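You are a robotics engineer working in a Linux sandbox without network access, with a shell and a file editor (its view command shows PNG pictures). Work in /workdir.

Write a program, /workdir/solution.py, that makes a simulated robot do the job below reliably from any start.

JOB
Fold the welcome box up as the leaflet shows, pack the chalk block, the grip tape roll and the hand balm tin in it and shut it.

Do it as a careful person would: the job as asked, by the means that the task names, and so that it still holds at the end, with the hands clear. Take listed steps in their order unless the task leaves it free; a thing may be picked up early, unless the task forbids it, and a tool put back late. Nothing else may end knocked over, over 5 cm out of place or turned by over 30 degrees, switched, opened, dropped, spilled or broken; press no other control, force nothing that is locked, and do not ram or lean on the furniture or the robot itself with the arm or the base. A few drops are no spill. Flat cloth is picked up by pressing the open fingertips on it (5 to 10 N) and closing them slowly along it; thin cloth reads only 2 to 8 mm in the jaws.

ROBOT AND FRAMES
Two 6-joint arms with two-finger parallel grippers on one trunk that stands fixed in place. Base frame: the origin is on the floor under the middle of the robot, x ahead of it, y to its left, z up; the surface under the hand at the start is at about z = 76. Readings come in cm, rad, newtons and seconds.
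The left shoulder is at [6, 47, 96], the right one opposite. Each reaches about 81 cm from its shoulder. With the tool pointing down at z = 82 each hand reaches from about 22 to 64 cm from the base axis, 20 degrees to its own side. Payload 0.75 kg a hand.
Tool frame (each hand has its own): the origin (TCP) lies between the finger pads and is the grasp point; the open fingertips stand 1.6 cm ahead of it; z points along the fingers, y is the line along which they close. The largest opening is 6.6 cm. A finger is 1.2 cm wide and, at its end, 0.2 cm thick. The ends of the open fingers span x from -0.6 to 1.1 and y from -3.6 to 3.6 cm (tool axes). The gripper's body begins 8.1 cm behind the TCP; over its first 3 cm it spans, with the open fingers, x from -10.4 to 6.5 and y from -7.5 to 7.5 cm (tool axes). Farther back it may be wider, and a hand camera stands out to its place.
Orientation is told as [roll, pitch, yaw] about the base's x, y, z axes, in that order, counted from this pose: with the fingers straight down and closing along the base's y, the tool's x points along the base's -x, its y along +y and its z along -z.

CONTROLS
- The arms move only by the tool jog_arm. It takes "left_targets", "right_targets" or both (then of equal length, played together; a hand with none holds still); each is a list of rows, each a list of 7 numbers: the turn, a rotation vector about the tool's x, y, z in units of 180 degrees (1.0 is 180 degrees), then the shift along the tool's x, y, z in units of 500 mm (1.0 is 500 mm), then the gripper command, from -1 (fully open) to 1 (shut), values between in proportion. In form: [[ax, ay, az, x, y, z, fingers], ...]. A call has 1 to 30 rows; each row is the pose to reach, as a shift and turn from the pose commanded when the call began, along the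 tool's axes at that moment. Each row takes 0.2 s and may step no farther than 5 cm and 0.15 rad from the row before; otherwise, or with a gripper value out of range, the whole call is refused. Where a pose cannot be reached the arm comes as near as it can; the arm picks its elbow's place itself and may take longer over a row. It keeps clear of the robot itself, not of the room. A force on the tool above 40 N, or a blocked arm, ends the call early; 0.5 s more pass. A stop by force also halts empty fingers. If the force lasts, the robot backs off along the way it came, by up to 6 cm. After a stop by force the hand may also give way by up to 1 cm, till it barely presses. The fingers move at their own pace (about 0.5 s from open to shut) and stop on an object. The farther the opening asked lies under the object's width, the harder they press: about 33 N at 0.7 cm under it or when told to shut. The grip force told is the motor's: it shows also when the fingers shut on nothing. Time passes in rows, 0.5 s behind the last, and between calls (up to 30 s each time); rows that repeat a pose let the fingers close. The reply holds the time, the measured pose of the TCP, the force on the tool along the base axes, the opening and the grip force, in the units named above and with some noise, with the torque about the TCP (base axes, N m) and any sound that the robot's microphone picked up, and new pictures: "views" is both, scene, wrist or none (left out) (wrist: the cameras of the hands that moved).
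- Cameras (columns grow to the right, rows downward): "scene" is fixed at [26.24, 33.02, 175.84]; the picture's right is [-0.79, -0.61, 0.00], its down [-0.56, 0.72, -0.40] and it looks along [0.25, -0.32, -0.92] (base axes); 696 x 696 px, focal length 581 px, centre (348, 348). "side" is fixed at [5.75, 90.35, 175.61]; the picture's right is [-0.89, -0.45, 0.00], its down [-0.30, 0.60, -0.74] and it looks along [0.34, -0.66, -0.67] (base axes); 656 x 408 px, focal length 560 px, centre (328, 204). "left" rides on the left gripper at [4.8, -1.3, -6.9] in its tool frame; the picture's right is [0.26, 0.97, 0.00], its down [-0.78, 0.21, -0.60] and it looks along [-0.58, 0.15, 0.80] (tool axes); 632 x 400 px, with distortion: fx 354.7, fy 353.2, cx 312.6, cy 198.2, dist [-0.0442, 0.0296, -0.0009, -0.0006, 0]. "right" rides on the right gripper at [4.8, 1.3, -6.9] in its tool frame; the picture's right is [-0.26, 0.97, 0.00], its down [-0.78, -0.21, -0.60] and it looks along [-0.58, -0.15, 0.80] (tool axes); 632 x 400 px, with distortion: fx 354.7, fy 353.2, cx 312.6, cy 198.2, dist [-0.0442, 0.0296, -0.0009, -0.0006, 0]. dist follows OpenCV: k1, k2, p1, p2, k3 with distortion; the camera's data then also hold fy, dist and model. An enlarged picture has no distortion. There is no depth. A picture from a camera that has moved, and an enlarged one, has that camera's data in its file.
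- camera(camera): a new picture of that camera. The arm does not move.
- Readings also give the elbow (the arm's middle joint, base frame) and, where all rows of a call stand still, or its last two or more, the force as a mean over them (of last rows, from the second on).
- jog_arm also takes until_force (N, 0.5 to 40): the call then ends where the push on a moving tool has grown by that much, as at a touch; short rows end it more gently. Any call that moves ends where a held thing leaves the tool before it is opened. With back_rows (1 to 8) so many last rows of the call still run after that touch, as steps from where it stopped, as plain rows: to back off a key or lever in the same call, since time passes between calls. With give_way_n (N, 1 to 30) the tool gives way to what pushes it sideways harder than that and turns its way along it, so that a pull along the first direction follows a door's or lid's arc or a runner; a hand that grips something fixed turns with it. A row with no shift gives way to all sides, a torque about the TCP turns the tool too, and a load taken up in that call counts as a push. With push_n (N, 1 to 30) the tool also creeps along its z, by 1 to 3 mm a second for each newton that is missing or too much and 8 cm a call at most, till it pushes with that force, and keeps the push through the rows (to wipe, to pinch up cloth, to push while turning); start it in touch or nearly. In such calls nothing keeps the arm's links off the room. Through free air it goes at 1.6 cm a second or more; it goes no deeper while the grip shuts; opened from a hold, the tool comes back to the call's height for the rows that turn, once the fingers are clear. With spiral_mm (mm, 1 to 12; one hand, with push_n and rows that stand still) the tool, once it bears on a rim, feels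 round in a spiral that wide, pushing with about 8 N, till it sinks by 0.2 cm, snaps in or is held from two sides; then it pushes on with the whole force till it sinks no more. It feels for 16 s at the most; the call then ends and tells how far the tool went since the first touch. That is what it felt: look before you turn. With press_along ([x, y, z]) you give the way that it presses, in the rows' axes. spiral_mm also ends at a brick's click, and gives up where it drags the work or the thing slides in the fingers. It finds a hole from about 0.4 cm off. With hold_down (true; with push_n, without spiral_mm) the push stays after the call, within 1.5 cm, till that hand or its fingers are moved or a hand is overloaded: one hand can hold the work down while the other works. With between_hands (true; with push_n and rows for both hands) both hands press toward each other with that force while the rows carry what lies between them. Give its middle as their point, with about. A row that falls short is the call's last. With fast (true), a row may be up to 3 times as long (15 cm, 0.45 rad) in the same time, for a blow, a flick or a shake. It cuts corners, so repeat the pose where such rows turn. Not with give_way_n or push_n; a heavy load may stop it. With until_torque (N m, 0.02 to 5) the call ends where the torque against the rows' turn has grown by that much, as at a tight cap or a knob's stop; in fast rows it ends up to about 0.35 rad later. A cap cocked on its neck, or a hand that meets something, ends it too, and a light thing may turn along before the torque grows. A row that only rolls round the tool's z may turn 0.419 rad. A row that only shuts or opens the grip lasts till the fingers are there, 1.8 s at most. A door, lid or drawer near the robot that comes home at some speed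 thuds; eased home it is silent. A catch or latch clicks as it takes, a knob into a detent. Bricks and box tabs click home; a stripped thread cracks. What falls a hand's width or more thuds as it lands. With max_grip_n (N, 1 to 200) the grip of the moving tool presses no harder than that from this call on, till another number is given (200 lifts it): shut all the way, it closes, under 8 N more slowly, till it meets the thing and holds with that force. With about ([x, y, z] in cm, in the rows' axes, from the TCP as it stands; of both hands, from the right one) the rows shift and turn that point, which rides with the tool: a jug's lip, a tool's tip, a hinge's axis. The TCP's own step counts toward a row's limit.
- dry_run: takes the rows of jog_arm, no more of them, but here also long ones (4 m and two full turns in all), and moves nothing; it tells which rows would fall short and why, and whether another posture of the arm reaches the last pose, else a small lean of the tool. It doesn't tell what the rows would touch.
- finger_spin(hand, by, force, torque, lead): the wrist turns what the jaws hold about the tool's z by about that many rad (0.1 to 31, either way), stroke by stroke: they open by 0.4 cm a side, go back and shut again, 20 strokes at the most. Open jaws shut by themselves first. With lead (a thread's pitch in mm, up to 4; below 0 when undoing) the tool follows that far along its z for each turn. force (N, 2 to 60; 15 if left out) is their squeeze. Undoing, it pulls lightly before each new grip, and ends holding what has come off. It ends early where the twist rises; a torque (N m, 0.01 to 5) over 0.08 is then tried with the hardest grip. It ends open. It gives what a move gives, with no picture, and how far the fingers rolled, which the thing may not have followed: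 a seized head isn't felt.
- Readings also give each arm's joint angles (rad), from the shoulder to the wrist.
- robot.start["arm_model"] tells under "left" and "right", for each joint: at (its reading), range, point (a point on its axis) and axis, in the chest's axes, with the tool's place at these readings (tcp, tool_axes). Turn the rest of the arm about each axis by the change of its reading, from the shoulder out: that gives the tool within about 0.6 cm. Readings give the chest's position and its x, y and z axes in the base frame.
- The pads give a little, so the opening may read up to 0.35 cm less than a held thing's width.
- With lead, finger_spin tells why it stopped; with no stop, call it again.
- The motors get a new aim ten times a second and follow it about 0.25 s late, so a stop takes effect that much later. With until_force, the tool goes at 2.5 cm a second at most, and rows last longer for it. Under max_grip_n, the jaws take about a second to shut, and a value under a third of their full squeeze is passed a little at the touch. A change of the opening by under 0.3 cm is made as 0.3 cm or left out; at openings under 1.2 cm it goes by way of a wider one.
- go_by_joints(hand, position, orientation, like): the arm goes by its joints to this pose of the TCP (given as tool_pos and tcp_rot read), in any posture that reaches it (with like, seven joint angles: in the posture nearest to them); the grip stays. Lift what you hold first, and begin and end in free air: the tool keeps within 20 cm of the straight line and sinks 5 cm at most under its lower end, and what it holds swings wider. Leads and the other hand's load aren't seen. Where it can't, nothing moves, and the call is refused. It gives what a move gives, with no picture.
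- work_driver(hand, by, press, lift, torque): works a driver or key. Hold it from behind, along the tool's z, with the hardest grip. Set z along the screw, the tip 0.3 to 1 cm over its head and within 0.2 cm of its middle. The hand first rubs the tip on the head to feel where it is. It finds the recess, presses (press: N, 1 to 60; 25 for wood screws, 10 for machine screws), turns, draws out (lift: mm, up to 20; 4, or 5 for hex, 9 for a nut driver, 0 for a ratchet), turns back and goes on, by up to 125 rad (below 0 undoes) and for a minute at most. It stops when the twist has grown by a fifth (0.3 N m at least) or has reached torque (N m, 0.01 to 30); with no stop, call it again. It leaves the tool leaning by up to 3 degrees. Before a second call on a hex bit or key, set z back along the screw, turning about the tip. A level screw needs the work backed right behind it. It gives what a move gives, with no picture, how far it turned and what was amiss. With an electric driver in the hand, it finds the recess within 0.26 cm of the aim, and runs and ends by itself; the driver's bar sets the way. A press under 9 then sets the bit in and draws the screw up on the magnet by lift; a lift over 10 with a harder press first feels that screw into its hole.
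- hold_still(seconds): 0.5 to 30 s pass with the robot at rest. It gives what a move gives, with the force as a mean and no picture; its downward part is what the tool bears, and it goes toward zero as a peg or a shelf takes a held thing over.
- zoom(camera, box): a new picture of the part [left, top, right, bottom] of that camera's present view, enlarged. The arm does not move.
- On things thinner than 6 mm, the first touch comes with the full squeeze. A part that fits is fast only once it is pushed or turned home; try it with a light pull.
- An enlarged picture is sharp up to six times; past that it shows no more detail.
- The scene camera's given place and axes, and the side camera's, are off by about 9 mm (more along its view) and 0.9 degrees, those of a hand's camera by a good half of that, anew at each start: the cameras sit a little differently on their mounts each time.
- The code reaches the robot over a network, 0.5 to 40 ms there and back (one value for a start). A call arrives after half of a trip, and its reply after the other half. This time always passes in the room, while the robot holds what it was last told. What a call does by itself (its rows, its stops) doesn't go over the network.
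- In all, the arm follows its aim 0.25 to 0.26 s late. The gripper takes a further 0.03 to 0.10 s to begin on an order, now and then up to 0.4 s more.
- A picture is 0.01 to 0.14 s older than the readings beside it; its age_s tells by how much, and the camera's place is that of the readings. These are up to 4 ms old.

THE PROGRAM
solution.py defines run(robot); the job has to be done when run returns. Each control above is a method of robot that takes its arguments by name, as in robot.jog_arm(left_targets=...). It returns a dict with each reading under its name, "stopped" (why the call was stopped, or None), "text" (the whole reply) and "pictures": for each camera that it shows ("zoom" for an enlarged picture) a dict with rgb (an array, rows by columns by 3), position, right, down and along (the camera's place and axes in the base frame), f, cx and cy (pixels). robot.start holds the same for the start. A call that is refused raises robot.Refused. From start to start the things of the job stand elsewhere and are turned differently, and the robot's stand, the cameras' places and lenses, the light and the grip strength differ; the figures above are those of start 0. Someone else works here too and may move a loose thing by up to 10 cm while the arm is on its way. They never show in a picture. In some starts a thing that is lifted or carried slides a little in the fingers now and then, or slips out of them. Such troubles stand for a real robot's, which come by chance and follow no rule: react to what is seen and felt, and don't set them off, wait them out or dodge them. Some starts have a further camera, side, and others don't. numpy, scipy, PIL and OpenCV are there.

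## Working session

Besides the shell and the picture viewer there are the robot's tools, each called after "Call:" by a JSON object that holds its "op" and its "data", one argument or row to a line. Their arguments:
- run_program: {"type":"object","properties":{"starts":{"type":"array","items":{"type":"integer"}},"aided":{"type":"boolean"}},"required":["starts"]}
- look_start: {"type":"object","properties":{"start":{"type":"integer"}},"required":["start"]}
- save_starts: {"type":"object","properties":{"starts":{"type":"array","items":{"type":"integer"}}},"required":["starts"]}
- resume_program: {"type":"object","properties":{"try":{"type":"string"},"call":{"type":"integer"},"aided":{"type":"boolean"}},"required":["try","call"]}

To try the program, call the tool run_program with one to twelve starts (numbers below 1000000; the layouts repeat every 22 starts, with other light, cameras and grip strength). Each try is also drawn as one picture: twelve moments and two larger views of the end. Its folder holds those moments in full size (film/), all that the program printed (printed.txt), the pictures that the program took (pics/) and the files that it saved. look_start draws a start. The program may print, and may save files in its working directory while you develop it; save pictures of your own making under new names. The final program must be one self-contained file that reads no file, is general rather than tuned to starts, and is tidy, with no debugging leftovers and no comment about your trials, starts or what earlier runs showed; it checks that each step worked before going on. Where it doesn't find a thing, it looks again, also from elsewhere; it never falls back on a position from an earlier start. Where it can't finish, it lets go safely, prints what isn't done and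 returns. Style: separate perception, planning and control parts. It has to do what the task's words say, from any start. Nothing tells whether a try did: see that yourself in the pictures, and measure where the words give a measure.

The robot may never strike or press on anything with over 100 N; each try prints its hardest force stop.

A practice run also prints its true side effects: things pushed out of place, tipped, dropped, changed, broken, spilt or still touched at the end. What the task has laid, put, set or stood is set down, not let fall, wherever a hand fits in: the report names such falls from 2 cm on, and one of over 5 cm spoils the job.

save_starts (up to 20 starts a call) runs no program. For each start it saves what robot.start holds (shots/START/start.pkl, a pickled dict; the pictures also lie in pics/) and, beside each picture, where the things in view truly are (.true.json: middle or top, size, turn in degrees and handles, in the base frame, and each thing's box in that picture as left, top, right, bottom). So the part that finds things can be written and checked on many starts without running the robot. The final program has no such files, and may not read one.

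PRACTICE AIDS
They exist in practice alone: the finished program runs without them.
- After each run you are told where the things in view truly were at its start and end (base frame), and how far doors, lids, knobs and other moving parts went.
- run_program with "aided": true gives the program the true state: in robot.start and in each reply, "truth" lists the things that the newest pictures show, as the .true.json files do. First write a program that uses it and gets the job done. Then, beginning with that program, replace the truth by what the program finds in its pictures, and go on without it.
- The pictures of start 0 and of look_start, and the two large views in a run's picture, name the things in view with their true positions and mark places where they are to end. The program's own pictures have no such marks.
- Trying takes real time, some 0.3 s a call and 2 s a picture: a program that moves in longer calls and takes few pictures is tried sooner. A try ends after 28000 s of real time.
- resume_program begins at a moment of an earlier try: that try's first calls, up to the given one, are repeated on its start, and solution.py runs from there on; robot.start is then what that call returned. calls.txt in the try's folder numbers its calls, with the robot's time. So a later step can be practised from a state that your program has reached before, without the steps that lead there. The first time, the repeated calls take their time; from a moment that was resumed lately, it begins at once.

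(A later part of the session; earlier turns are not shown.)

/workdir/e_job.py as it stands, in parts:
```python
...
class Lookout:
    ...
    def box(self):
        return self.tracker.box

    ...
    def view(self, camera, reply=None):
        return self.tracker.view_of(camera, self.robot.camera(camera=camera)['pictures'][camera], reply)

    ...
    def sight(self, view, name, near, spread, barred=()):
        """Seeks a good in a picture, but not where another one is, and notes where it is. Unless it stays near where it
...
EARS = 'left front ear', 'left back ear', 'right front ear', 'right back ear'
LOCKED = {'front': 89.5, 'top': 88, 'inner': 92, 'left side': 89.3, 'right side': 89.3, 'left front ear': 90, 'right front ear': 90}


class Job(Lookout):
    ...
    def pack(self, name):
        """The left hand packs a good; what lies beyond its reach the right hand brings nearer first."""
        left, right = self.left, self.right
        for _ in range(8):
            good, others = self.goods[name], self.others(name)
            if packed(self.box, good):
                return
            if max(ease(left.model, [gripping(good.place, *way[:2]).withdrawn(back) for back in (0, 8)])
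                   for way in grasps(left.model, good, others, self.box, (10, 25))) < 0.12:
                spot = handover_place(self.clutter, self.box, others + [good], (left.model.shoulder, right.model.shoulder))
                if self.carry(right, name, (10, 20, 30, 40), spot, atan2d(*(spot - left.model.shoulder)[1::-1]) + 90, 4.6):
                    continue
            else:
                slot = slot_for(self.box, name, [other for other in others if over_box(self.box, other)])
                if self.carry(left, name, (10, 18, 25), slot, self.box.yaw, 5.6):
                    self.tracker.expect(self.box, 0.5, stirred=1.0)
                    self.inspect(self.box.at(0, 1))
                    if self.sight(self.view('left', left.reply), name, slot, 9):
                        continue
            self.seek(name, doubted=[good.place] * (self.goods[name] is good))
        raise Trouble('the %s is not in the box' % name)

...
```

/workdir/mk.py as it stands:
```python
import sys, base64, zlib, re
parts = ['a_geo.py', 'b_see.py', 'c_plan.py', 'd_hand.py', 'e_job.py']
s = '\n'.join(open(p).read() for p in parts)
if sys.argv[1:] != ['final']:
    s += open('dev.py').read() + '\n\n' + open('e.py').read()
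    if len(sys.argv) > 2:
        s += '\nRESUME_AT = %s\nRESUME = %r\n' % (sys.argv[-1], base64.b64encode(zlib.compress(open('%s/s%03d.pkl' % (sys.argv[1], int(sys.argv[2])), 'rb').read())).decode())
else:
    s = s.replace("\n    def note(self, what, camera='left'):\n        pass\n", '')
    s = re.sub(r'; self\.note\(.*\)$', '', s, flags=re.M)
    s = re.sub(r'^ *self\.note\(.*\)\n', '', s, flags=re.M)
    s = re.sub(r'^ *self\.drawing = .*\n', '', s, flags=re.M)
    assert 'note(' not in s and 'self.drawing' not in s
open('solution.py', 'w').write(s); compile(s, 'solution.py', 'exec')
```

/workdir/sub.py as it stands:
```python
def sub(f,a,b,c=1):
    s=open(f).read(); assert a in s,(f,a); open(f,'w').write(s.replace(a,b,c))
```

Call:
{"op": "resume_program", "data": {
  "try": "105_start132",
  "call": 531,
  "aided": true
}}

```text
start 132: the program ran to its end; ended at 1395 s after 3 calls; force stops 1, the hardest at 40 N; side effects: wb tape is still touched; picture: runs/106_start132/film.png
truly, at the start (base frame, cm): welcome box middle [43.4, 12.1, 76.1], turned -54.0 degrees; chalk block middle [54.4, -19.2, 78.3], turned 165.0 degrees; welcome box inside top [43.6, 12.2, 76.3], turned -54.0 degrees; grip tape roll middle [45.9, -16.3, 78.1], turned 161.0 degrees; hand balm tin middle [37.3, -13.4, 78.1], turned 161.0 degrees; goods board middle [45.9, -16.3, 76.4], turned 161.0 degrees; welcome box right front ear middle [42.1, -2.3, 76.1], turned to -0.0 degrees (shut 90.0, open 0.0); table box left latch middle [58.7, -32.7, 87.9], turned to 148.0 degrees (shut 0.0, open 150.0); welcome box inner wall middle [31.9, 3.6, 76.1], turned to 0.0 degrees (shut 90.0, open 0.0); welcome box wall top middle [33.9, 5.1, 76.1], turned to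 0.0 degrees (shut 90.0, open 0.0); welcome box left front ear middle [29.4, 15.1, 76.1], turned to -0.0 degrees (shut 90.0, open 0.0); welcome box front wall middle [35.9, 6.5, 76.1], turned to -0.0 degrees (shut 90.0, open 0.0); welcome box right side middle [49.8, 3.3, 76.1], turned to -0.0 degrees (shut 90.0, open 0.0); welcome box left side middle [37.0, 20.8, 76.1], turned to 0.0 degrees (shut 90.0, open 0.0); welcome box left back ear middle [44.5, 26.2, 76.1], turned to 0.0 degrees (shut 90.0, open 0.0); welcome box back wall middle [51.0, 17.6, 76.1], turned to -0.0 degrees (shut 90.0, open 0.0)
truly, at the end (base frame, cm): welcome box middle [41.3, 27.6, 76.2], turned 5.0 degrees; chalk block middle [40.7, 30.5, 77.7], turned -85.0 degrees; welcome box inside top [41.3, 27.8, 76.3], turned 5.0 degrees; grip tape roll middle [44.2, 18.2, 81.3], turned -154.0 degrees; hand balm tin middle [37.3, -13.4, 78.1], turned 161.0 degrees; welcome box wall top middle [41.9, 20.8, 80.4], turned to 95.2 degrees (shut 90.0, open 0.0); welcome box front wall middle [41.9, 20.5, 78.3], turned to 89.3 degrees (shut 90.0, open 0.0); welcome box inner wall middle [41.9, 21.2, 78.3], turned to 83.8 degrees (shut 90.0, open 0.0); welcome box right front ear middle [47.8, 21.3, 78.3], turned to 89.5 degrees (shut 90.0, open 0.0); welcome box left front ear middle [36.0, 20.3, 78.3], turned to 89.5 degrees (shut 90.0, open 0.0); welcome box right side middle [49.9, 28.4, 78.3], turned to 89.8 degrees (shut 90.0, open 0.0); welcome box left side middle [32.7, 26.9, 78.3], turned to 89.8 degrees (shut 90.0, open 0.0); welcome box right back ear middle [46.9, 35.0, 78.3], turned to 87.8 degrees (shut 90.0, open 0.0); welcome box back wall middle [40.6, 36.2, 77.7], turned to 46.3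 degrees (shut 90.0, open 0.0); welcome box left back ear middle [34.5, 34.1, 78.3], turned to 86.2 degrees (shut 90.0, open 0.0); welcome box right lid wing middle [48.6, 39.6, 86.3], turned to 88.1 degrees (shut 90.0, open 0.0)
truly, parts that move: welcome box right front ear turns from 90 (shut) to 0 (open) degrees: -0 at the start, -11.6 to 130.3 on the way, 89.5 at the end; table box left latch turns from 0 (shut) to 150 (open) degrees: 148 at the start, 148 to 148 on the way, 148 at the end; welcome box inner wall turns from 90 (shut) to 0 (open) degrees: 0 at the start, -1 to 108 on the way, 83.8 at the end; welcome box wall top turns from 90 (shut) to 0 (open) degrees: 0 at the start, 0 to 158.1 on the way, 95.2 at the end; welcome box left front ear turns from 90 (shut) to 0 (open) degrees: -0 at the start, -8.6 to 150.1 on the way, 89.5 at the end; welcome box front wall turns from 90 (shut) to 0 (open) degrees: -0 at the start, -0.2 to 91.5 on the way, 89.3 at the end; welcome box right side turns from 90 (shut) to 0 (open) degrees: -0 at the start, -0 to 139.9 on the way, 89.8 at the end; welcome box left side turns from 90 (shut) to 0 (open) degrees: 0 at the start, 0 to 138 on the way, 89.8 at the end
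None [44.85, 18.63, 83.65] [8.2, -6.7, -5.3] 4.42
{'name': 'welcome box', 'centre': [41.3, 27.6, 76.2], 'size': [17.3, 14.3, 0.3], 'yaw': 5.0, 'tilt': 0, 'foot_top_z': [76.0, 76.3]}
{'name': 'chalk block', 'centre': [40.7, 30.5, 77.7], 'size': [5.0, 4.0, 2.8], 'yaw': -85.0, 'tilt': 0, 'foot_top_z': [76.3, 79.1]}
{'name': 'welcome box inside', 'top': [41.3, 27.8, 76.3], 'size': [14.6, 10.6], 'yaw': 5.0}
{'name': 'grip tape roll', 'centre': [44.2, 18.2, 81.3], 'size': [4.5, 4.6, 2.5], 'yaw': -154.0, 'tilt': 2, 'foot_top_z': [80.0, 82.6]}
{'name': 'hand balm tin', 'centre': [37.3, -13.4, 78.1], 'size': [4.7, 4.7, 2.4], 'yaw': 161.0, 'tilt': 0, 'foot_top_z': [76.9, 79.3]}
{'name': 'welcome box wall top', 'centre': [41.9, 20.8, 80.4], 'moves': 'turns', 'axis': [-1.0, -0.08, 0.0], 'pivot': [41.9, 20.4, 80.5], 'now': 95.2, 'shut_ope
{'name': 'welcome box front wall', 'centre': [41.9, 20.5, 78.3], 'moves': 'turns', 'axis': [-1.0, -0.08, 0.0], 'pivot': [41.9, 20.5, 76.2], 'now': 89.3, 'shut_o
{'name': 'welcome box inner wall', 'centre': [41.9, 21.2, 78.3], 'handles': [[41.8, 21.2, 77.0]], 'moves': 'turns', 'axis': [-1.0, -0.08, 0.0], 'pivot': [41.9, 
{'name': 'welcome box right front ear', 'centre': [47.8, 21.3, 78.3], 'handles': [[45.7, 21.1, 77.9]], 'moves': 'turns', 'axis': [0.0, 0.0, -1.0], 'pivot': [50.
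{'name': 'welcome box left front ear', 'centre': [36.0, 20.3, 78.3], 'handles': [[38.0, 20.5, 77.4]], 'moves': 'turns', 'axis': [0.0, 0.0, 1.0], 'pivot': [33.3,
{'name': 'welcome box right side', 'centre': [49.9, 28.4, 78.3], 'moves': 'turns', 'axis': [0.08, -1.0, 0.0], 'pivot': [49.9, 28.4, 76.2], 'now': 89.8, 'shut_op
{'name': 'welcome box left side', 'centre': [32.7, 26.9, 78.3], 'moves': 'turns', 'axis': [-0.08, 1.0, 0.0], 'pivot': [32.7, 26.9, 76.2], 'now': 89.8, 'shut_ope
{'name': 'welcome box right back ear', 'centre': [46.9, 35.0, 78.3], 'handles': [[45.1, 35.0, 77.9]], 'moves': 'turns', 'axis': [0.0, 0.0, 1.0], 'pivot': [49.4,
{'name': 'welcome box back wall', 'centre': [40.6, 36.2, 77.7], 'moves': 'turns', 'axis': [1.0, 0.08, 0.0], 'pivot': [40.7, 34.8, 76.1], 'now': 46.3, 'shut_open
{'name': 'welcome box left back ear', 'centre': [34.5, 34.1, 78.3], 'handles': [[36.3, 34.3, 77.4]], 'moves': 'turns', 'axis': [0.0, 0.0, -1.0], 'pivot': [32.1,
{'name': 'welcome box right lid wing', 'centre': [48.6, 39.6, 86.3], 'handles': [[48.7, 38.9, 87.6]], 'moves': 'turns', 'axis': [0.03, -0.38, -0.92], 'pivot': [
```

```bash
cd /workdir && cp old/v105/solution.py solution.py; ls -t runs | head -2
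```

```text
106_start132
105_start124
```

```bash
cd /workdir; grep -n "def travel" -A34 d_hand.py; grep -n "def settle" -A14 d_hand.py; ls runs/106_start132/pics | tail; grep -h "note taken\|note laid" runs/101_start*/log.txt | head -8 | cut -c1-300
```

```text
142:    def travel(self, goal, height=TABLE + 9, **options):
143-        height = max(height, TABLE + 24) if self.parked else height
144-        if self.jarred:
145-            self.follow(self.way_to(goal, height)[:1], pace=2.0, wait=1)
146-            self.place_by_joints(*self.aim)
147-        return self.follow(self.way_to(goal, height), pace=3.5, **options)
148-
149-    def park(self):
150-        """Rises, and goes to the side, out of the other arm's way and out of the scene camera's."""
151-        if not self.parked:
152-            if self.aim is not None and self.actual.tip[2] < TABLE + 24:
153-                self.follow(self.way_to(self.meant, TABLE + 25)[:1], pace=3.0)
154-            self.place_by_joints(np.array([25.0, -72 * self.model.side, 106]), about(UP, -45 * self.model.side) @ DOWN)
155-            self.parked = True
97:    def settle(self, step, most=1.2):
98-        """Leads the last step further, by so many cm at most, until the fingertips are as low as it asks or bear on something."""
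99-        lead = 0.0
100-        for _ in range(4):
101-            short = self.actual.tip[2] - step.tip[2]
102-            if short < 0.1 or lead >= most or self.reply[self.name + '_wrist_force'][2] > 17:
103-                return
104-            lead = min(lead + short, most)
105-            self.follow([Step(step.tip - lead * UP, step.axes, step.opening, step.force)], pace=0.4, wait=1)
106-
107-    def grip(self, opening, wait=3, **options):
108-        return self.follow([self.meant.using(opening)], wait=wait, **options)
109-
110-    def let_go(self, opening, distance=6.0):
111-        """Eases off, opens, and draws the fingers out along their length, even if a stop comes between."""
591_scene.json
591_scene.png
592_left.json
592_left.png
593_scene.json
593_scene.png
583 note taken [42.0, 20.5, 76.2] -9.0 0 front=89 top=95 inner=84 rfe=90 lfe=90 rs=90 ls=90 rbe=87 lbe=85 back=35
586 note laid [42.0, 20.4, 76.1] -9.0 0 back=35 rbe=87 lbe=85 ls=90 rs=90 inner=84 top=95 front=89 lfe=90 rfe=90 lid=29
597 note taken [42.0, 20.4, 76.2] -9.0 0 front=89 top=95 inner=84 rfe=90 lfe=90 rs=90 ls=90 rbe=87 lbe=85 back=35
600 note laid [42.0, 20.4, 76.1] -9.0 0 rs=90 rfe=90 inner=84 top=95 front=89 rbe=87 back=35 lfe=90 ls=90 lbe=85 rw=89
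611 note taken [42.0, 20.5, 76.2] -9.0 0 front=89 rfe=90 top=95 inner=84 lfe=90 rs=90 ls=90
629 note taken [42.0, 20.5, 76.2] -9.0 0 front=89 top=95 rfe=90 inner=84 lfe=90 rs=90 ls=90 rbe=87
632 note laid [42.0, 20.5, 76.2] -9.0 0 ls=90 lfe=90 inner=84 front=89 top=95 lbe=85 back=35 rfe=90 rs=90 rbe=87 lw=89
643 note taken [42.0, 20.5, 76.1] -9.0 0 ls=90 lfe=90 inner=84 top=95 front=89 lbe=85 back=35 rfe=90 rs=90 rbe=87 lw=89
```

```bash
cd /workdir && python3 - <<'E'
import glob,cv2,numpy as np
p=sorted(glob.glob('runs/106_start132/pics/*left.png'))[-1]
cv2.imwrite('v/m.png',np.clip(cv2.imread(p)*1.4,0,255).astype('u1'))
E
```

```text
(no output)
```

View /workdir/v/m.png

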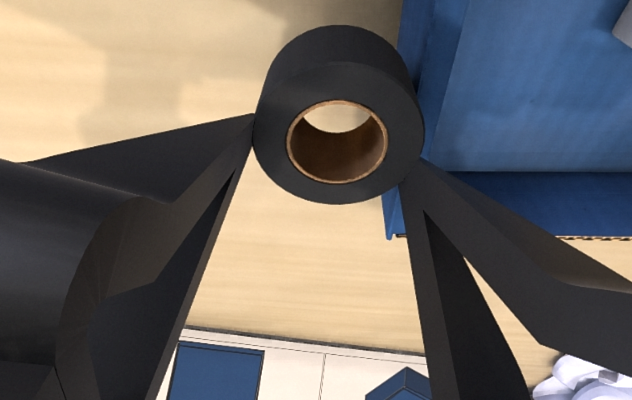

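```bash
cd /workdir && python3 - <<'E'
from sub import sub
sub('e_job.py', "slot, self.box.yaw, 5.6):", "slot, self.box.yaw, OVER_WALL):")
sub('e_job.py', """                    if self.sight(self.view('left', left.reply), name, slot, 9):
                        continue
""", """                    if self.sight(self.view('left', left.reply), name, slot, 9):
                        continue
                    self.fallen.add(name)
""")
sub('e_job.py', "'left front ear': 90, 'right front ear': 90}\n", "'left front ear': 90, 'right front ear': 90}\nOVER_WALL = 6.6  # cm above the table: a good clears the walls even if it has slid down to the fingertips\n")
E
python3 mk.py final; diff old/v105/solution.py solution.py; python3 -c "import solution"; python3 -m pyflakes solution.py 2>/dev/null
mkdir -p old/v107 && cp solution.py a_geo.py b_see.py c_plan.py d_hand.py e_job.py old/v107/
ls runs | sed 's/.*start//' | sort -n | uniq | awk '$1>125' | tr '\n' ' '
```

```text
1581a1582
> OVER_WALL = 6.6  # cm above the table: a good clears the walls even if it has slid down to the fingertips
1873c1874
<                 if self.carry(left, name, (10, 18, 25), slot, self.box.yaw, 5.6):
---
>                 if self.carry(left, name, (10, 18, 25), slot, self.box.yaw, OVER_WALL):
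1877a1879
>                     self.fallen.add(name)
126 127 128 129 130 131 132 141 163 185 
```

Call:
{"op": "run_program", "data": {
  "starts": [132,133,134,135,136,137,138,139,140,142,143,144],
  "aided": false
}}

```text
start 132: the program ran to its end; ended at 1637 s after 627 calls; force stops 2, the hardest at 40 N; side effects: none; picture: runs/107_start132/film.png
truly, at the start (base frame, cm): welcome box middle [43.4, 12.1, 76.1], turned -54.0 degrees; chalk block middle [54.4, -19.2, 78.3], turned 165.0 degrees; welcome box inside top [43.6, 12.2, 76.3], turned -54.0 degrees; grip tape roll middle [45.9, -16.3, 78.1], turned 161.0 degrees; hand balm tin middle [37.3, -13.4, 78.1], turned 161.0 degrees; goods board middle [45.9, -16.3, 76.4], turned 161.0 degrees; welcome box right front ear middle [42.1, -2.3, 76.1], turned to -0.0 degrees (shut 90.0, open 0.0); table box left latch middle [58.7, -32.7, 87.9], turned to 148.0 degrees (shut 0.0, open 150.0); welcome box inner wall middle [31.9, 3.6, 76.1], turned to 0.0 degrees (shut 90.0, open 0.0); welcome box wall top middle [33.9, 5.1, 76.1], turned to 0.0 degrees (shut 90.0, open 0.0); welcome box left front ear middle [29.4, 15.1, 76.1], turned to -0.0 degrees (shut 90.0, open 0.0); welcome box front wall middle [35.9, 6.5, 76.1], turned to -0.0 degrees (shut 90.0, open 0.0); welcome box right side middle [49.8, 3.3, 76.1], turned to -0.0 degrees (shut 90.0, open 0.0); welcome box left side middle [37.0, 20.8, 76.1], turned to 0.0 degrees (shut 90.0, open 0.0); welcome box left back ear middle [44.5, 26.2, 76.1], turned to 0.0 degrees (shut 90.0, open 0.0); welcome box back wall middle [51.0, 17.6, 76.1], turned to -0.0 degrees (shut 90.0, open 0.0)
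truly, at the end (base frame, cm): welcome box middle [40.6, 20.0, 76.2], turned -11.0 degrees; chalk block middle [41.3, 22.9, 77.7], turned -101.0 degrees; welcome box inside top [40.6, 20.2, 76.3], turned -11.0 degrees; grip tape roll middle [44.6, 18.1, 77.6], turned -156.0 degrees; hand balm tin middle [35.6, 19.7, 77.5], turned -166.0 degrees; teal t-shirt middle [34.8, -63.6, 79.0], its own corners (two of the hem, then the upper outer ends) [[27.1, -61.5, 76.2], [33.7, -66.4, 76.5], [33.6, -72.1, 76.1], [29.3, -54.6, 76.1]], the middle of its top edge [44.7, -66.0, 76.9], 18% lying open; table box right latch middle [59.3, -67.4, 87.9], turned to 148.0 degrees (shut 0.0, open 150.0); kitchen scale tare button middle [49.4, -86.5, 77.9], slid to -0.0 (shut 0.0, open 0.2); kitchen scale middle [58.0, -81.0, 76.9], turned -90.0 degrees
truly, parts that move: welcome box right front ear turns from 90 (shut) to 0 (open) degrees: -0 at the start, -8.4 to 128.5 on the way, 89.5 at the end; table box left latch turns from 0 (shut) to 150 (open) degrees: 148 at the start, 148 to 148 on the way, 148 at the end; welcome box inner wall turns from 90 (shut) to 0 (open) degrees: 0 at the start, -1.1 to 107.8 on the way, 84 at the end; welcome box wall top turns from 90 (shut) to 0 (open) degrees: 0 at the start, 0 to 158.4 on the way, 95 at the end; welcome box left front ear turns from 90 (shut) to 0 (open) degrees: -0 at the start, -7.4 to 143.3 on the way, 89.5 at the end; welcome box front wall turns from 90 (shut) to 0 (open) degrees: -0 at the start, -0.2 to 93.2 on the way, 89.3 at the end; welcome box right side turns from 90 (shut) to 0 (open) degrees: -0 at the start, -0 to 138.4 on the way, 89.8 at the end; welcome box left side turns from 90 (shut) to 0 (open) degrees: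 0 at the start, 0 to 137.9 on the way, 89.8 at the end

start 133: the program ran to its end; ended at 1498 s after 587 calls; force stops 2, the hardest at 40 N; side effects: none; picture: runs/107_start133/film.png
truly, at the start (base frame, cm): welcome box middle [50.7, 19.2, 76.1], turned -27.0 degrees; chalk block middle [34.6, -14.1, 78.3], turned -6.0 degrees; welcome box inside top [50.8, 19.3, 76.3], turned -27.0 degrees; grip tape roll middle [43.5, -15.7, 78.1], turned -10.0 degrees; hand balm tin middle [52.3, -17.3, 78.1], turned -10.0 degrees; welcome box left front ear middle [36.7, 15.7, 76.1], turned to -0.0 degrees (shut 90.0, open 0.0); welcome box inner wall middle [44.1, 6.5, 76.1], turned to 0.0 degrees (shut 90.0, open 0.0); welcome box wall top middle [45.2, 8.7, 76.1], turned to 0.0 degrees (shut 90.0, open 0.0); welcome box front wall middle [46.4, 10.9, 76.1], turned to -0.0 degrees (shut 90.0, open 0.0); welcome box left side middle [41.1, 24.1, 76.1], turned to 0.0 degrees (shut 90.0, open 0.0); welcome box right front ear middle [55.9, 5.7, 76.1], turned to -0.0 degrees (shut 90.0, open 0.0); welcome box left back ear middle [45.3, 32.4, 76.1], turned to 0.0 degrees (shut 90.0, open 0.0); welcome box back wall middle [55.0, 27.5, 76.1], turned to -0.0 degrees (shut 90.0, open 0.0); goods board middle [43.5, -15.7, 76.4], turned -10.0 degrees; welcome box right side middle [60.3, 14.2, 76.1], turned to -0.0 degrees (shut 90.0, open 0.0); table box left latch middle [63.7, -27.7, 87.9], turned to 148.0 degrees (shut 0.0, open 150.0)
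truly, at the end (base frame, cm): welcome box middle [41.4, 20.1, 76.2], turned -11.0 degrees; chalk block middle [41.6, 23.3, 77.7], turned 80.0 degrees; welcome box inside top [41.4, 20.3, 76.3], turned -11.0 degrees; grip tape roll middle [45.5, 18.2, 77.6], turned 29.0 degrees; hand balm tin middle [36.3, 20.0, 77.5], turned 36.0 degrees; teal t-shirt middle [39.8, -58.6, 79.0], its own corners (two of the hem, then the upper outer ends) [[32.1, -56.5, 76.2], [38.7, -61.4, 76.5], [38.6, -67.1, 76.1], [34.3, -49.6, 76.1]], the middle of its top edge [49.7, -61.0, 76.9], 18% lying open; kitchen scale tare button middle [54.4, -81.5, 77.9], slid to -0.0 (shut 0.0, open 0.2); table box right latch middle [64.3, -62.4, 87.9], turned to 148.0 degrees (shut 0.0, open 150.0)
truly, parts that move: welcome box left front ear turns from 90 (shut) to 0 (open) degrees: -0 at the start, -9.8 to 141.9 on the way, 89.5 at the end; welcome box inner wall turns from 90 (shut) to 0 (open) degrees: 0 at the start, -0.8 to 107 on the way, 83.8 at the end; welcome box wall top turns from 90 (shut) to 0 (open) degrees: 0 at the start, 0 to 158.5 on the way, 95.2 at the end; welcome box front wall turns from 90 (shut) to 0 (open) degrees: -0 at the start, -0.1 to 89.8 on the way, 89.3 at the end; welcome box left side turns from 90 (shut) to 0 (open) degrees: 0 at the start, 0 to 139 on the way, 89.8 at the end; welcome box right front ear turns from 90 (shut) to 0 (open) degrees: -0 at the start, -10.4 to 134.5 on the way, 89.5 at the end; welcome box left back ear turns from 90 (shut) to 0 (open) degrees: 0 at the start, -9.7 to 144.5 on the way, 89.3 at the end; welcome box back wall turns from 90 (shut) to 0 (open) degrees: -0 at the start, -1.1 to 90.6 on the way, 87.2 at the end

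start 134: the program ran to its end; ended at 1420 s after 550 calls; force stops 1, the hardest at 40 N; side effects: none; picture: runs/107_start134/film.png
truly, at the start (base frame, cm): welcome box middle [50.2, 23.1, 76.1], turned 0.0 degrees; chalk block middle [35.0, -9.4, 78.3], turned 15.0 degrees; welcome box inside top [50.2, 23.3, 76.3], turned 0.0 degrees; grip tape roll middle [43.8, -7.6, 78.1], turned 11.0 degrees; hand balm tin middle [52.6, -5.8, 78.1], turned 11.0 degrees; welcome box left back ear middle [39.3, 32.3, 76.1], turned to 0.0 degrees (shut 90.0, open 0.0); welcome box left side middle [39.3, 23.0, 76.1], turned to 0.0 degrees (shut 90.0, open 0.0); welcome box back wall middle [50.1, 32.4, 76.1], turned to -0.0 degrees (shut 90.0, open 0.0); welcome box left lid wing middle [40.2, 41.4, 76.1], turned to 0.0 degrees (shut 90.0, open 0.0); welcome box left front ear middle [39.4, 13.5, 76.1], turned to -0.0 degrees (shut 90.0, open 0.0); welcome box lid middle [50.0, 41.2, 76.1], turned to -0.0 degrees (shut 90.0, open 0.0); welcome box front wall middle [50.2, 13.8, 76.1], turned to -0.0 degrees (shut 90.0, open 0.0); welcome box wall top middle [50.2, 11.3, 76.1], turned to 0.0 degrees (shut 90.0, open 0.0); welcome box right back ear middle [60.9, 32.5, 76.1], turned to 0.0 degrees (shut 90.0, open 0.0); welcome box right side middle [61.0, 23.2, 76.1], turned to 0.0 degrees (shut 90.0, open 0.0); welcome box inner wall middle [50.3, 8.9, 76.1], turned to 0.0 degrees (shut 90.0, open 0.0)
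truly, at the end (base frame, cm): welcome box middle [39.8, 19.9, 76.1], turned -11.0 degrees; chalk block middle [40.5, 23.1, 77.7], turned 80.0 degrees; welcome box inside top [39.8, 20.1, 76.3], turned -11.0 degrees; grip tape roll middle [43.8, 17.9, 77.5], turned 55.0 degrees; teal t-shirt middle [34.8, -53.6, 79.0], its own corners (two of the hem, then the upper outer ends) [[27.1, -51.5, 76.2], [33.7, -56.4, 76.5], [33.6, -62.1, 76.1], [29.3, -44.6, 76.1]], the middle of its top edge [44.7, -56.0, 76.9], 18% lying open; table box right latch middle [59.3, -57.4, 87.9], turned to 148.0 degrees (shut 0.0, open 150.0); kitchen scale middle [58.0, -71.0, 76.9], turned -90.0 degrees
truly, parts that move: welcome box left back ear turns from 90 (shut) to 0 (open) degrees: 0 at the start, -17 to 141.7 on the way, 89.3 at the end; welcome box left side turns from 90 (shut) to 0 (open) degrees: 0 at the start, 0 to 142.1 on the way, 89.7 at the end; welcome box back wall turns from 90 (shut) to 0 (open) degrees: -0 at the start, -1.1 to 90.6 on the way, 87.3 at the end; welcome box left lid wing turns from 90 (shut) to 0 (open) degrees: 0 at the start, 0 to 151.3 on the way, 89 at the end; welcome box left front ear turns from 90 (shut) to 0 (open) degrees: -0 at the start, -17.1 to 137.8 on the way, 89.5 at the end; welcome box lid turns from 90 (shut) to 0 (open) degrees: -0 at the start, -1.6 to 95.6 on the way, 95.6 at the end; welcome box front wall turns from 90 (shut) to 0 (open) degrees: -0 at the start, -0.2 to 89.8 on the way, 89.3 at the end; welcome box wall top turns from 90 (shut) to 0 (open) degrees: 0 at the start, 0 to 158.3 on the way, 93.4 at the end

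start 135: the program ran to its end; ended at 1400 s after 541 calls; force stops 0; side effects: none; picture: runs/107_start135/film.png
truly, at the start (base frame, cm): welcome box middle [44.9, 35.8, 76.1], turned -129.0 degrees; chalk block middle [36.8, -4.3, 78.3], turned 25.0 degrees; welcome box inside top [45.0, 35.7, 76.3], turned -129.0 degrees; grip tape roll middle [45.2, -1.0, 78.1], turned 21.0 degrees; hand balm tin middle [53.6, 2.2, 78.1], turned 21.0 degrees; goods board middle [45.2, -1.0, 76.4], turned 21.0 degrees; table box left latch middle [58.7, -12.7, 87.9], turned to 148.0 degrees (shut 0.0, open 150.0); welcome box right side middle [38.0, 27.4, 76.1], turned to 0.0 degrees (shut 90.0, open 0.0); welcome box right front ear middle [30.7, 33.5, 76.1], turned to -0.0 degrees (shut 90.0, open 0.0); welcome box right back ear middle [45.2, 21.6, 76.1], turned to 0.0 degrees (shut 90.0, open 0.0); welcome box front wall middle [37.7, 41.7, 76.1], turned to -0.0 degrees (shut 90.0, open 0.0); welcome box wall top middle [35.7, 43.3, 76.1], turned to -0.0 degrees (shut 90.0, open 0.0); welcome box back wall middle [52.1, 29.9, 76.1], turned to -0.0 degrees (shut 90.0, open 0.0); welcome box inner wall middle [33.8, 44.8, 76.1], turned to -0.0 degrees (shut 90.0, open 0.0); welcome box right lid wing middle [52.9, 16.5, 76.1], turned to 0.0 degrees (shut 90.0, open 0.0); storage box middle [59.0, -30.0, 84.0], turned -89.0 degrees
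truly, at the end (base frame, cm): welcome box middle [41.4, 19.6, 76.1], turned -11.0 degrees; chalk block middle [41.7, 22.6, 77.7], turned 79.0 degrees; welcome box inside top [41.5, 19.8, 76.3], turned -11.0 degrees; grip tape roll middle [45.2, 17.4, 77.5], turned 61.0 degrees; hand balm tin middle [36.5, 19.1, 77.5], turned 53.0 degrees; kitchen scale tare button middle [49.4, -66.5, 77.9], slid to -0.0 (shut 0.0, open 0.2); teal t-shirt middle [34.8, -43.6, 79.0], its own corners (two of the hem, then the upper outer ends) [[27.1, -41.5, 76.2], [33.7, -46.4, 76.5], [33.6, -52.1, 76.1], [29.3, -34.6, 76.1]], the middle of its top edge [44.7, -46.0, 76.9], 18% lying open; kitchen scale middle [58.0, -61.0, 76.9], turned -90.0 degrees
truly, parts that move: table box left latch turns from 0 (shut) to 150 (open) degrees: 148 at the start, 148 to 148 on the way, 148 at the end; welcome box right side turns from 90 (shut) to 0 (open) degrees: 0 at the start, 0 to 140.8 on the way, 89.6 at the end; welcome box right front ear turns from 90 (shut) to 0 (open) degrees: -0 at the start, -13.5 to 124.9 on the way, 89.5 at the end; welcome box right back ear turns from 90 (shut) to 0 (open) degrees: 0 at the start, -13.5 to 145.2 on the way, 89.3 at the end; welcome box front wall turns from 90 (shut) to 0 (open) degrees: -0 at the start, -0.2 to 89.9 on the way, 89.3 at the end; welcome box wall top turns from 90 (shut) to 0 (open) degrees: -0 at the start, -0 to 158.3 on the way, 92.1 at the end; welcome box back wall turns from 90 (shut) to 0 (open) degrees: -0 at the start, -1.4 to 90.6 on the way, 87.2 at the end; welcome box inner wall turns from 90 (shut) to 0 (open) degrees: -0 at the start, -1.2 to 107.6 on the way, 87 at the end

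start 136: the program ran to its end; ended at 1651 s after 633 calls; force stops 2, the hardest at 40 N; side effects: none; picture: runs/107_start136/film.png
truly, at the start (base frame, cm): welcome box middle [50.2, 19.1, 76.1], turned -17.0 degrees; chalk block middle [57.5, -17.7, 78.3], turned 159.0 degrees; welcome box inside top [50.2, 19.3, 76.3], turned -17.0 degrees; grip tape roll middle [49.4, -13.8, 78.1], turned 155.0 degrees; hand balm tin middle [41.3, -10.0, 78.1], turned 155.0 degrees; goods board middle [49.4, -13.8, 76.4], turned 155.0 degrees; table box left latch middle [63.7, -27.7, 87.9], turned to 148.0 degrees (shut 0.0, open 150.0); welcome box inner wall middle [46.1, 5.5, 76.1], turned to 0.0 degrees (shut 90.0, open 0.0); welcome box wall top middle [46.8, 7.8, 76.1], turned to 0.0 degrees (shut 90.0, open 0.0); welcome box left front ear middle [37.1, 13.1, 76.1], turned to -0.0 degrees (shut 90.0, open 0.0); welcome box front wall middle [47.5, 10.2, 76.1], turned to -0.0 degrees (shut 90.0, open 0.0); welcome box right front ear middle [57.8, 6.9, 76.1], turned to -0.0 degrees (shut 90.0, open 0.0); welcome box left side middle [39.8, 22.3, 76.1], turned to 0.0 degrees (shut 90.0, open 0.0); welcome box left back ear middle [42.5, 31.1, 76.1], turned to 0.0 degrees (shut 90.0, open 0.0); storage box middle [64.0, -45.0, 84.0], turned -89.0 degrees; welcome box right side middle [60.5, 16.0, 76.1], turned to 0.0 degrees (shut 90.0, open 0.0)
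truly, at the end (base frame, cm): welcome box middle [41.1, 20.1, 76.1], turned -11.0 degrees; chalk block middle [41.4, 22.9, 77.7], turned -100.0 degrees; welcome box inside top [41.1, 20.2, 76.3], turned -11.0 degrees; grip tape roll middle [45.1, 17.9, 77.5], turned -160.0 degrees; hand balm tin middle [36.3, 19.7, 77.5], turned -158.0 degrees; teal t-shirt middle [39.8, -58.6, 79.0], its own corners (two of the hem, then the upper outer ends) [[32.1, -56.5, 76.2], [38.7, -61.4, 76.5], [38.6, -67.1, 76.1], [34.3, -49.6, 76.1]], the middle of its top edge [49.7, -61.0, 76.9], 18% lying open; table box right latch middle [64.3, -62.4, 87.9], turned to 148.0 degrees (shut 0.0, open 150.0)
truly, parts that move: table box left latch turns from 0 (shut) to 150 (open) degrees: 148 at the start, 148 to 148 on the way, 148 at the end; welcome box inner wall turns from 90 (shut) to 0 (open) degrees: 0 at the start, -1.2 to 107.3 on the way, 87.4 at the end; welcome box wall top turns from 90 (shut) to 0 (open) degrees: 0 at the start, 0 to 159.1 on the way, 93 at the end; welcome box left front ear turns from 90 (shut) to 0 (open) degrees: -0 at the start, -13.5 to 146.7 on the way, 89.5 at the end; welcome box front wall turns from 90 (shut) to 0 (open) degrees: -0 at the start, -0.2 to 89.8 on the way, 89.4 at the end; welcome box right front ear turns from 90 (shut) to 0 (open) degrees: -0 at the start, -5 to 129.8 on the way, 89.5 at the end; welcome box left side turns from 90 (shut) to 0 (open) degrees: 0 at the start, 0 to 140.8 on the way, 89.7 at the end; welcome box left back ear turns from 90 (shut) to 0 (open) degrees: 0 at the start, -13.5 to 146.9 on the way, 89.3 at the end

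start 137: the program ran to its end; ended at 1662 s after 625 calls; force stops 1, the hardest at 40 N; side effects: none; picture: runs/107_start137/film.png
truly, at the start (base frame, cm): welcome box middle [41.8, 18.2, 76.1], turned -91.0 degrees; chalk block middle [47.4, -8.4, 78.3], turned -174.0 degrees; welcome box inside top [41.9, 18.2, 76.3], turned -91.0 degrees; grip tape roll middle [38.5, -8.7, 78.1], turned -178.0 degrees; hand balm tin middle [29.5, -9.0, 78.1], turned -178.0 degrees; welcome box front wall middle [32.5, 18.4, 76.1], turned to -0.0 degrees (shut 90.0, open 0.0); welcome box wall top middle [30.0, 18.4, 76.1], turned to -0.0 degrees (shut 90.0, open 0.0); welcome box inner wall middle [27.5, 18.5, 76.1], turned to 0.0 degrees (shut 90.0, open 0.0); welcome box left front ear middle [32.5, 29.2, 76.1], turned to -0.0 degrees (shut 90.0, open 0.0); welcome box left side middle [42.0, 29.0, 76.1], turned to 0.0 degrees (shut 90.0, open 0.0); goods board middle [38.5, -8.7, 76.4], turned -178.0 degrees; welcome box right front ear middle [32.0, 7.6, 76.1], turned to -0.0 degrees (shut 90.0, open 0.0); welcome box right side middle [41.6, 7.4, 76.1], turned to 0.0 degrees (shut 90.0, open 0.0); welcome box back wall middle [51.1, 18.0, 76.1], turned to -0.0 degrees (shut 90.0, open 0.0); welcome box left back ear middle [51.3, 28.8, 76.1], turned to 0.0 degrees (shut 90.0, open 0.0); welcome box right back ear middle [50.8, 7.2, 76.1], turned to 0.0 degrees (shut 90.0, open 0.0)
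truly, at the end (base frame, cm): welcome box middle [41.0, 19.8, 76.2], turned -11.0 degrees; chalk block middle [41.5, 22.8, 77.7], turned -102.0 degrees; welcome box inside top [41.1, 20.0, 76.3], turned -11.0 degrees; grip tape roll middle [45.2, 17.7, 77.6], turned -129.0 degrees; hand balm tin middle [36.1, 19.5, 77.5], turned -123.0 degrees; teal t-shirt middle [34.8, -53.6, 79.0], its own corners (two of the hem, then the upper outer ends) [[27.1, -51.5, 76.2], [33.7, -56.4, 76.5], [33.6, -62.1, 76.1], [29.3, -44.6, 76.1]], the middle of its top edge [44.7, -56.0, 76.9], 18% lying open; kitchen scale tare button middle [49.4, -76.5, 77.9], slid to -0.0 (shut 0.0, open 0.2); table box right latch middle [59.3, -57.4, 87.9], turned to 148.0 degrees (shut 0.0, open 150.0); kitchen scale middle [58.0, -71.0, 76.9], turned -90.0 degrees
truly, parts that move: welcome box front wall turns from 90 (shut) to 0 (open) degrees: -0 at the start, -0.3 to 92.6 on the way, 89.3 at the end; welcome box wall top turns from 90 (shut) to 0 (open) degrees: -0 at the start, -0 to 159.1 on the way, 95.2 at the end; welcome box inner wall turns from 90 (shut) to 0 (open) degrees: 0 at the start, -1 to 107.6 on the way, 83.9 at the end; welcome box left front ear turns from 90 (shut) to 0 (open) degrees: -0 at the start, -4.6 to 143.6 on the way, 89.5 at the end; welcome box left side turns from 90 (shut) to 0 (open) degrees: 0 at the start, 0 to 136.6 on the way, 89.8 at the end; welcome box right front ear turns from 90 (shut) to 0 (open) degrees: -0 at the start, -4.4 to 128.4 on the way, 89.5 at the end; welcome box right side turns from 90 (shut) to 0 (open) degrees: 0 at the start, 0 to 135.7 on the way, 89.8 at the end; welcome box back wall turns from 90 (shut) to 0 (open) degrees: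 -0 at the start, -0.6 to 90.6 on the way, 87.2 at the end

start 138: the program ran to its end; ended at 1703 s after 668 calls; force stops 1, the hardest at 40 N; side effects: none; picture: runs/107_start138/film.png
truly, at the start (base frame, cm): welcome box middle [41.4, 14.4, 76.1], turned -57.0 degrees; chalk block middle [28.1, -11.1, 78.3], turned -10.0 degrees; welcome box inside top [41.6, 14.5, 76.3], turned -57.0 degrees; grip tape roll middle [36.8, -13.3, 78.1], turned -14.0 degrees; hand balm tin middle [45.5, -15.5, 78.1], turned -14.0 degrees; welcome box left side middle [35.6, 23.5, 76.1], turned to -0.0 degrees (shut 90.0, open 0.0); welcome box left back ear middle [43.4, 28.5, 76.1], turned to 0.0 degrees (shut 90.0, open 0.0); welcome box back wall middle [49.3, 19.4, 76.1], turned to -0.0 degrees (shut 90.0, open 0.0); welcome box left front ear middle [27.6, 18.3, 76.1], turned to -0.0 degrees (shut 90.0, open 0.0); welcome box left lid wing middle [51.6, 32.6, 76.1], turned to 0.0 degrees (shut 90.0, open 0.0); welcome box front wall middle [33.6, 9.3, 76.1], turned to -0.0 degrees (shut 90.0, open 0.0); welcome box lid middle [56.7, 24.2, 76.1], turned to -0.0 degrees (shut 90.0, open 0.0); welcome box wall top middle [31.5, 8.0, 76.1], turned to 0.0 degrees (shut 90.0, open 0.0); welcome box right side middle [47.3, 5.3, 76.1], turned to 0.0 degrees (shut 90.0, open 0.0); welcome box right back ear middle [55.1, 10.3, 76.1], turned to 0.0 degrees (shut 90.0, open 0.0); welcome box inner wall middle [29.5, 6.7, 76.1], turned to 0.0 degrees (shut 90.0, open 0.0)
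truly, at the end (base frame, cm): welcome box middle [41.1, 19.5, 76.1], turned -11.0 degrees; chalk block middle [41.7, 22.6, 77.7], turned -10.0 degrees; welcome box inside top [41.1, 19.7, 76.3], turned -11.0 degrees; grip tape roll middle [45.1, 17.5, 77.5], turned 17.0 degrees; hand balm tin middle [36.0, 19.3, 77.5], turned 27.0 degrees; teal t-shirt middle [34.8, -58.5, 79.0], its own corners (two of the hem, then the upper outer ends) [[27.1, -56.5, 76.2], [33.7, -61.4, 76.5], [33.6, -67.1, 76.1], [29.3, -49.6, 76.1]], the middle of its top edge [44.7, -61.0, 76.9], 18% lying open; kitchen scale tare button middle [49.4, -81.5, 77.9], slid to -0.0 (shut 0.0, open 0.2); table box right latch middle [59.3, -62.3, 87.9], turned to 148.0 degrees (shut 0.0, open 150.0); kitchen scale middle [58.0, -76.0, 76.9], turned -90.0 degrees
truly, parts that move: welcome box left side turns from 90 (shut) to 0 (open) degrees: -0 at the start, -0 to 138.6 on the way, 89.5 at the end; welcome box left back ear turns from 90 (shut) to 0 (open) degrees: 0 at the start, -8.9 to 145.3 on the way, 89.3 at the end; welcome box back wall turns from 90 (shut) to 0 (open) degrees: -0 at the start, -2.1 to 90.6 on the way, 87.2 at the end; welcome box left front ear turns from 90 (shut) to 0 (open) degrees: -0 at the start, -9 to 145.8 on the way, 89.5 at the end; welcome box left lid wing turns from 90 (shut) to 0 (open) degrees: 0 at the start, 0 to 150.1 on the way, 87.5 at the end; welcome box front wall turns from 90 (shut) to 0 (open) degrees: -0 at the start, -0.2 to 89.9 on the way, 89.3 at the end; welcome box lid turns from 90 (shut) to 0 (open) degrees: -0 at the start, -1 to 94.8 on the way, 94.8 at the end; welcome box wall top turns from 90 (shut) to 0 (open) degrees: 0 at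 the start, 0 to 158.1 on the way, 92.3 at the end

start 139: the program ran to its end; ended at 1504 s after 582 calls; force stops 2, the hardest at 40 N; side effects: none; picture: runs/107_start139/film.png
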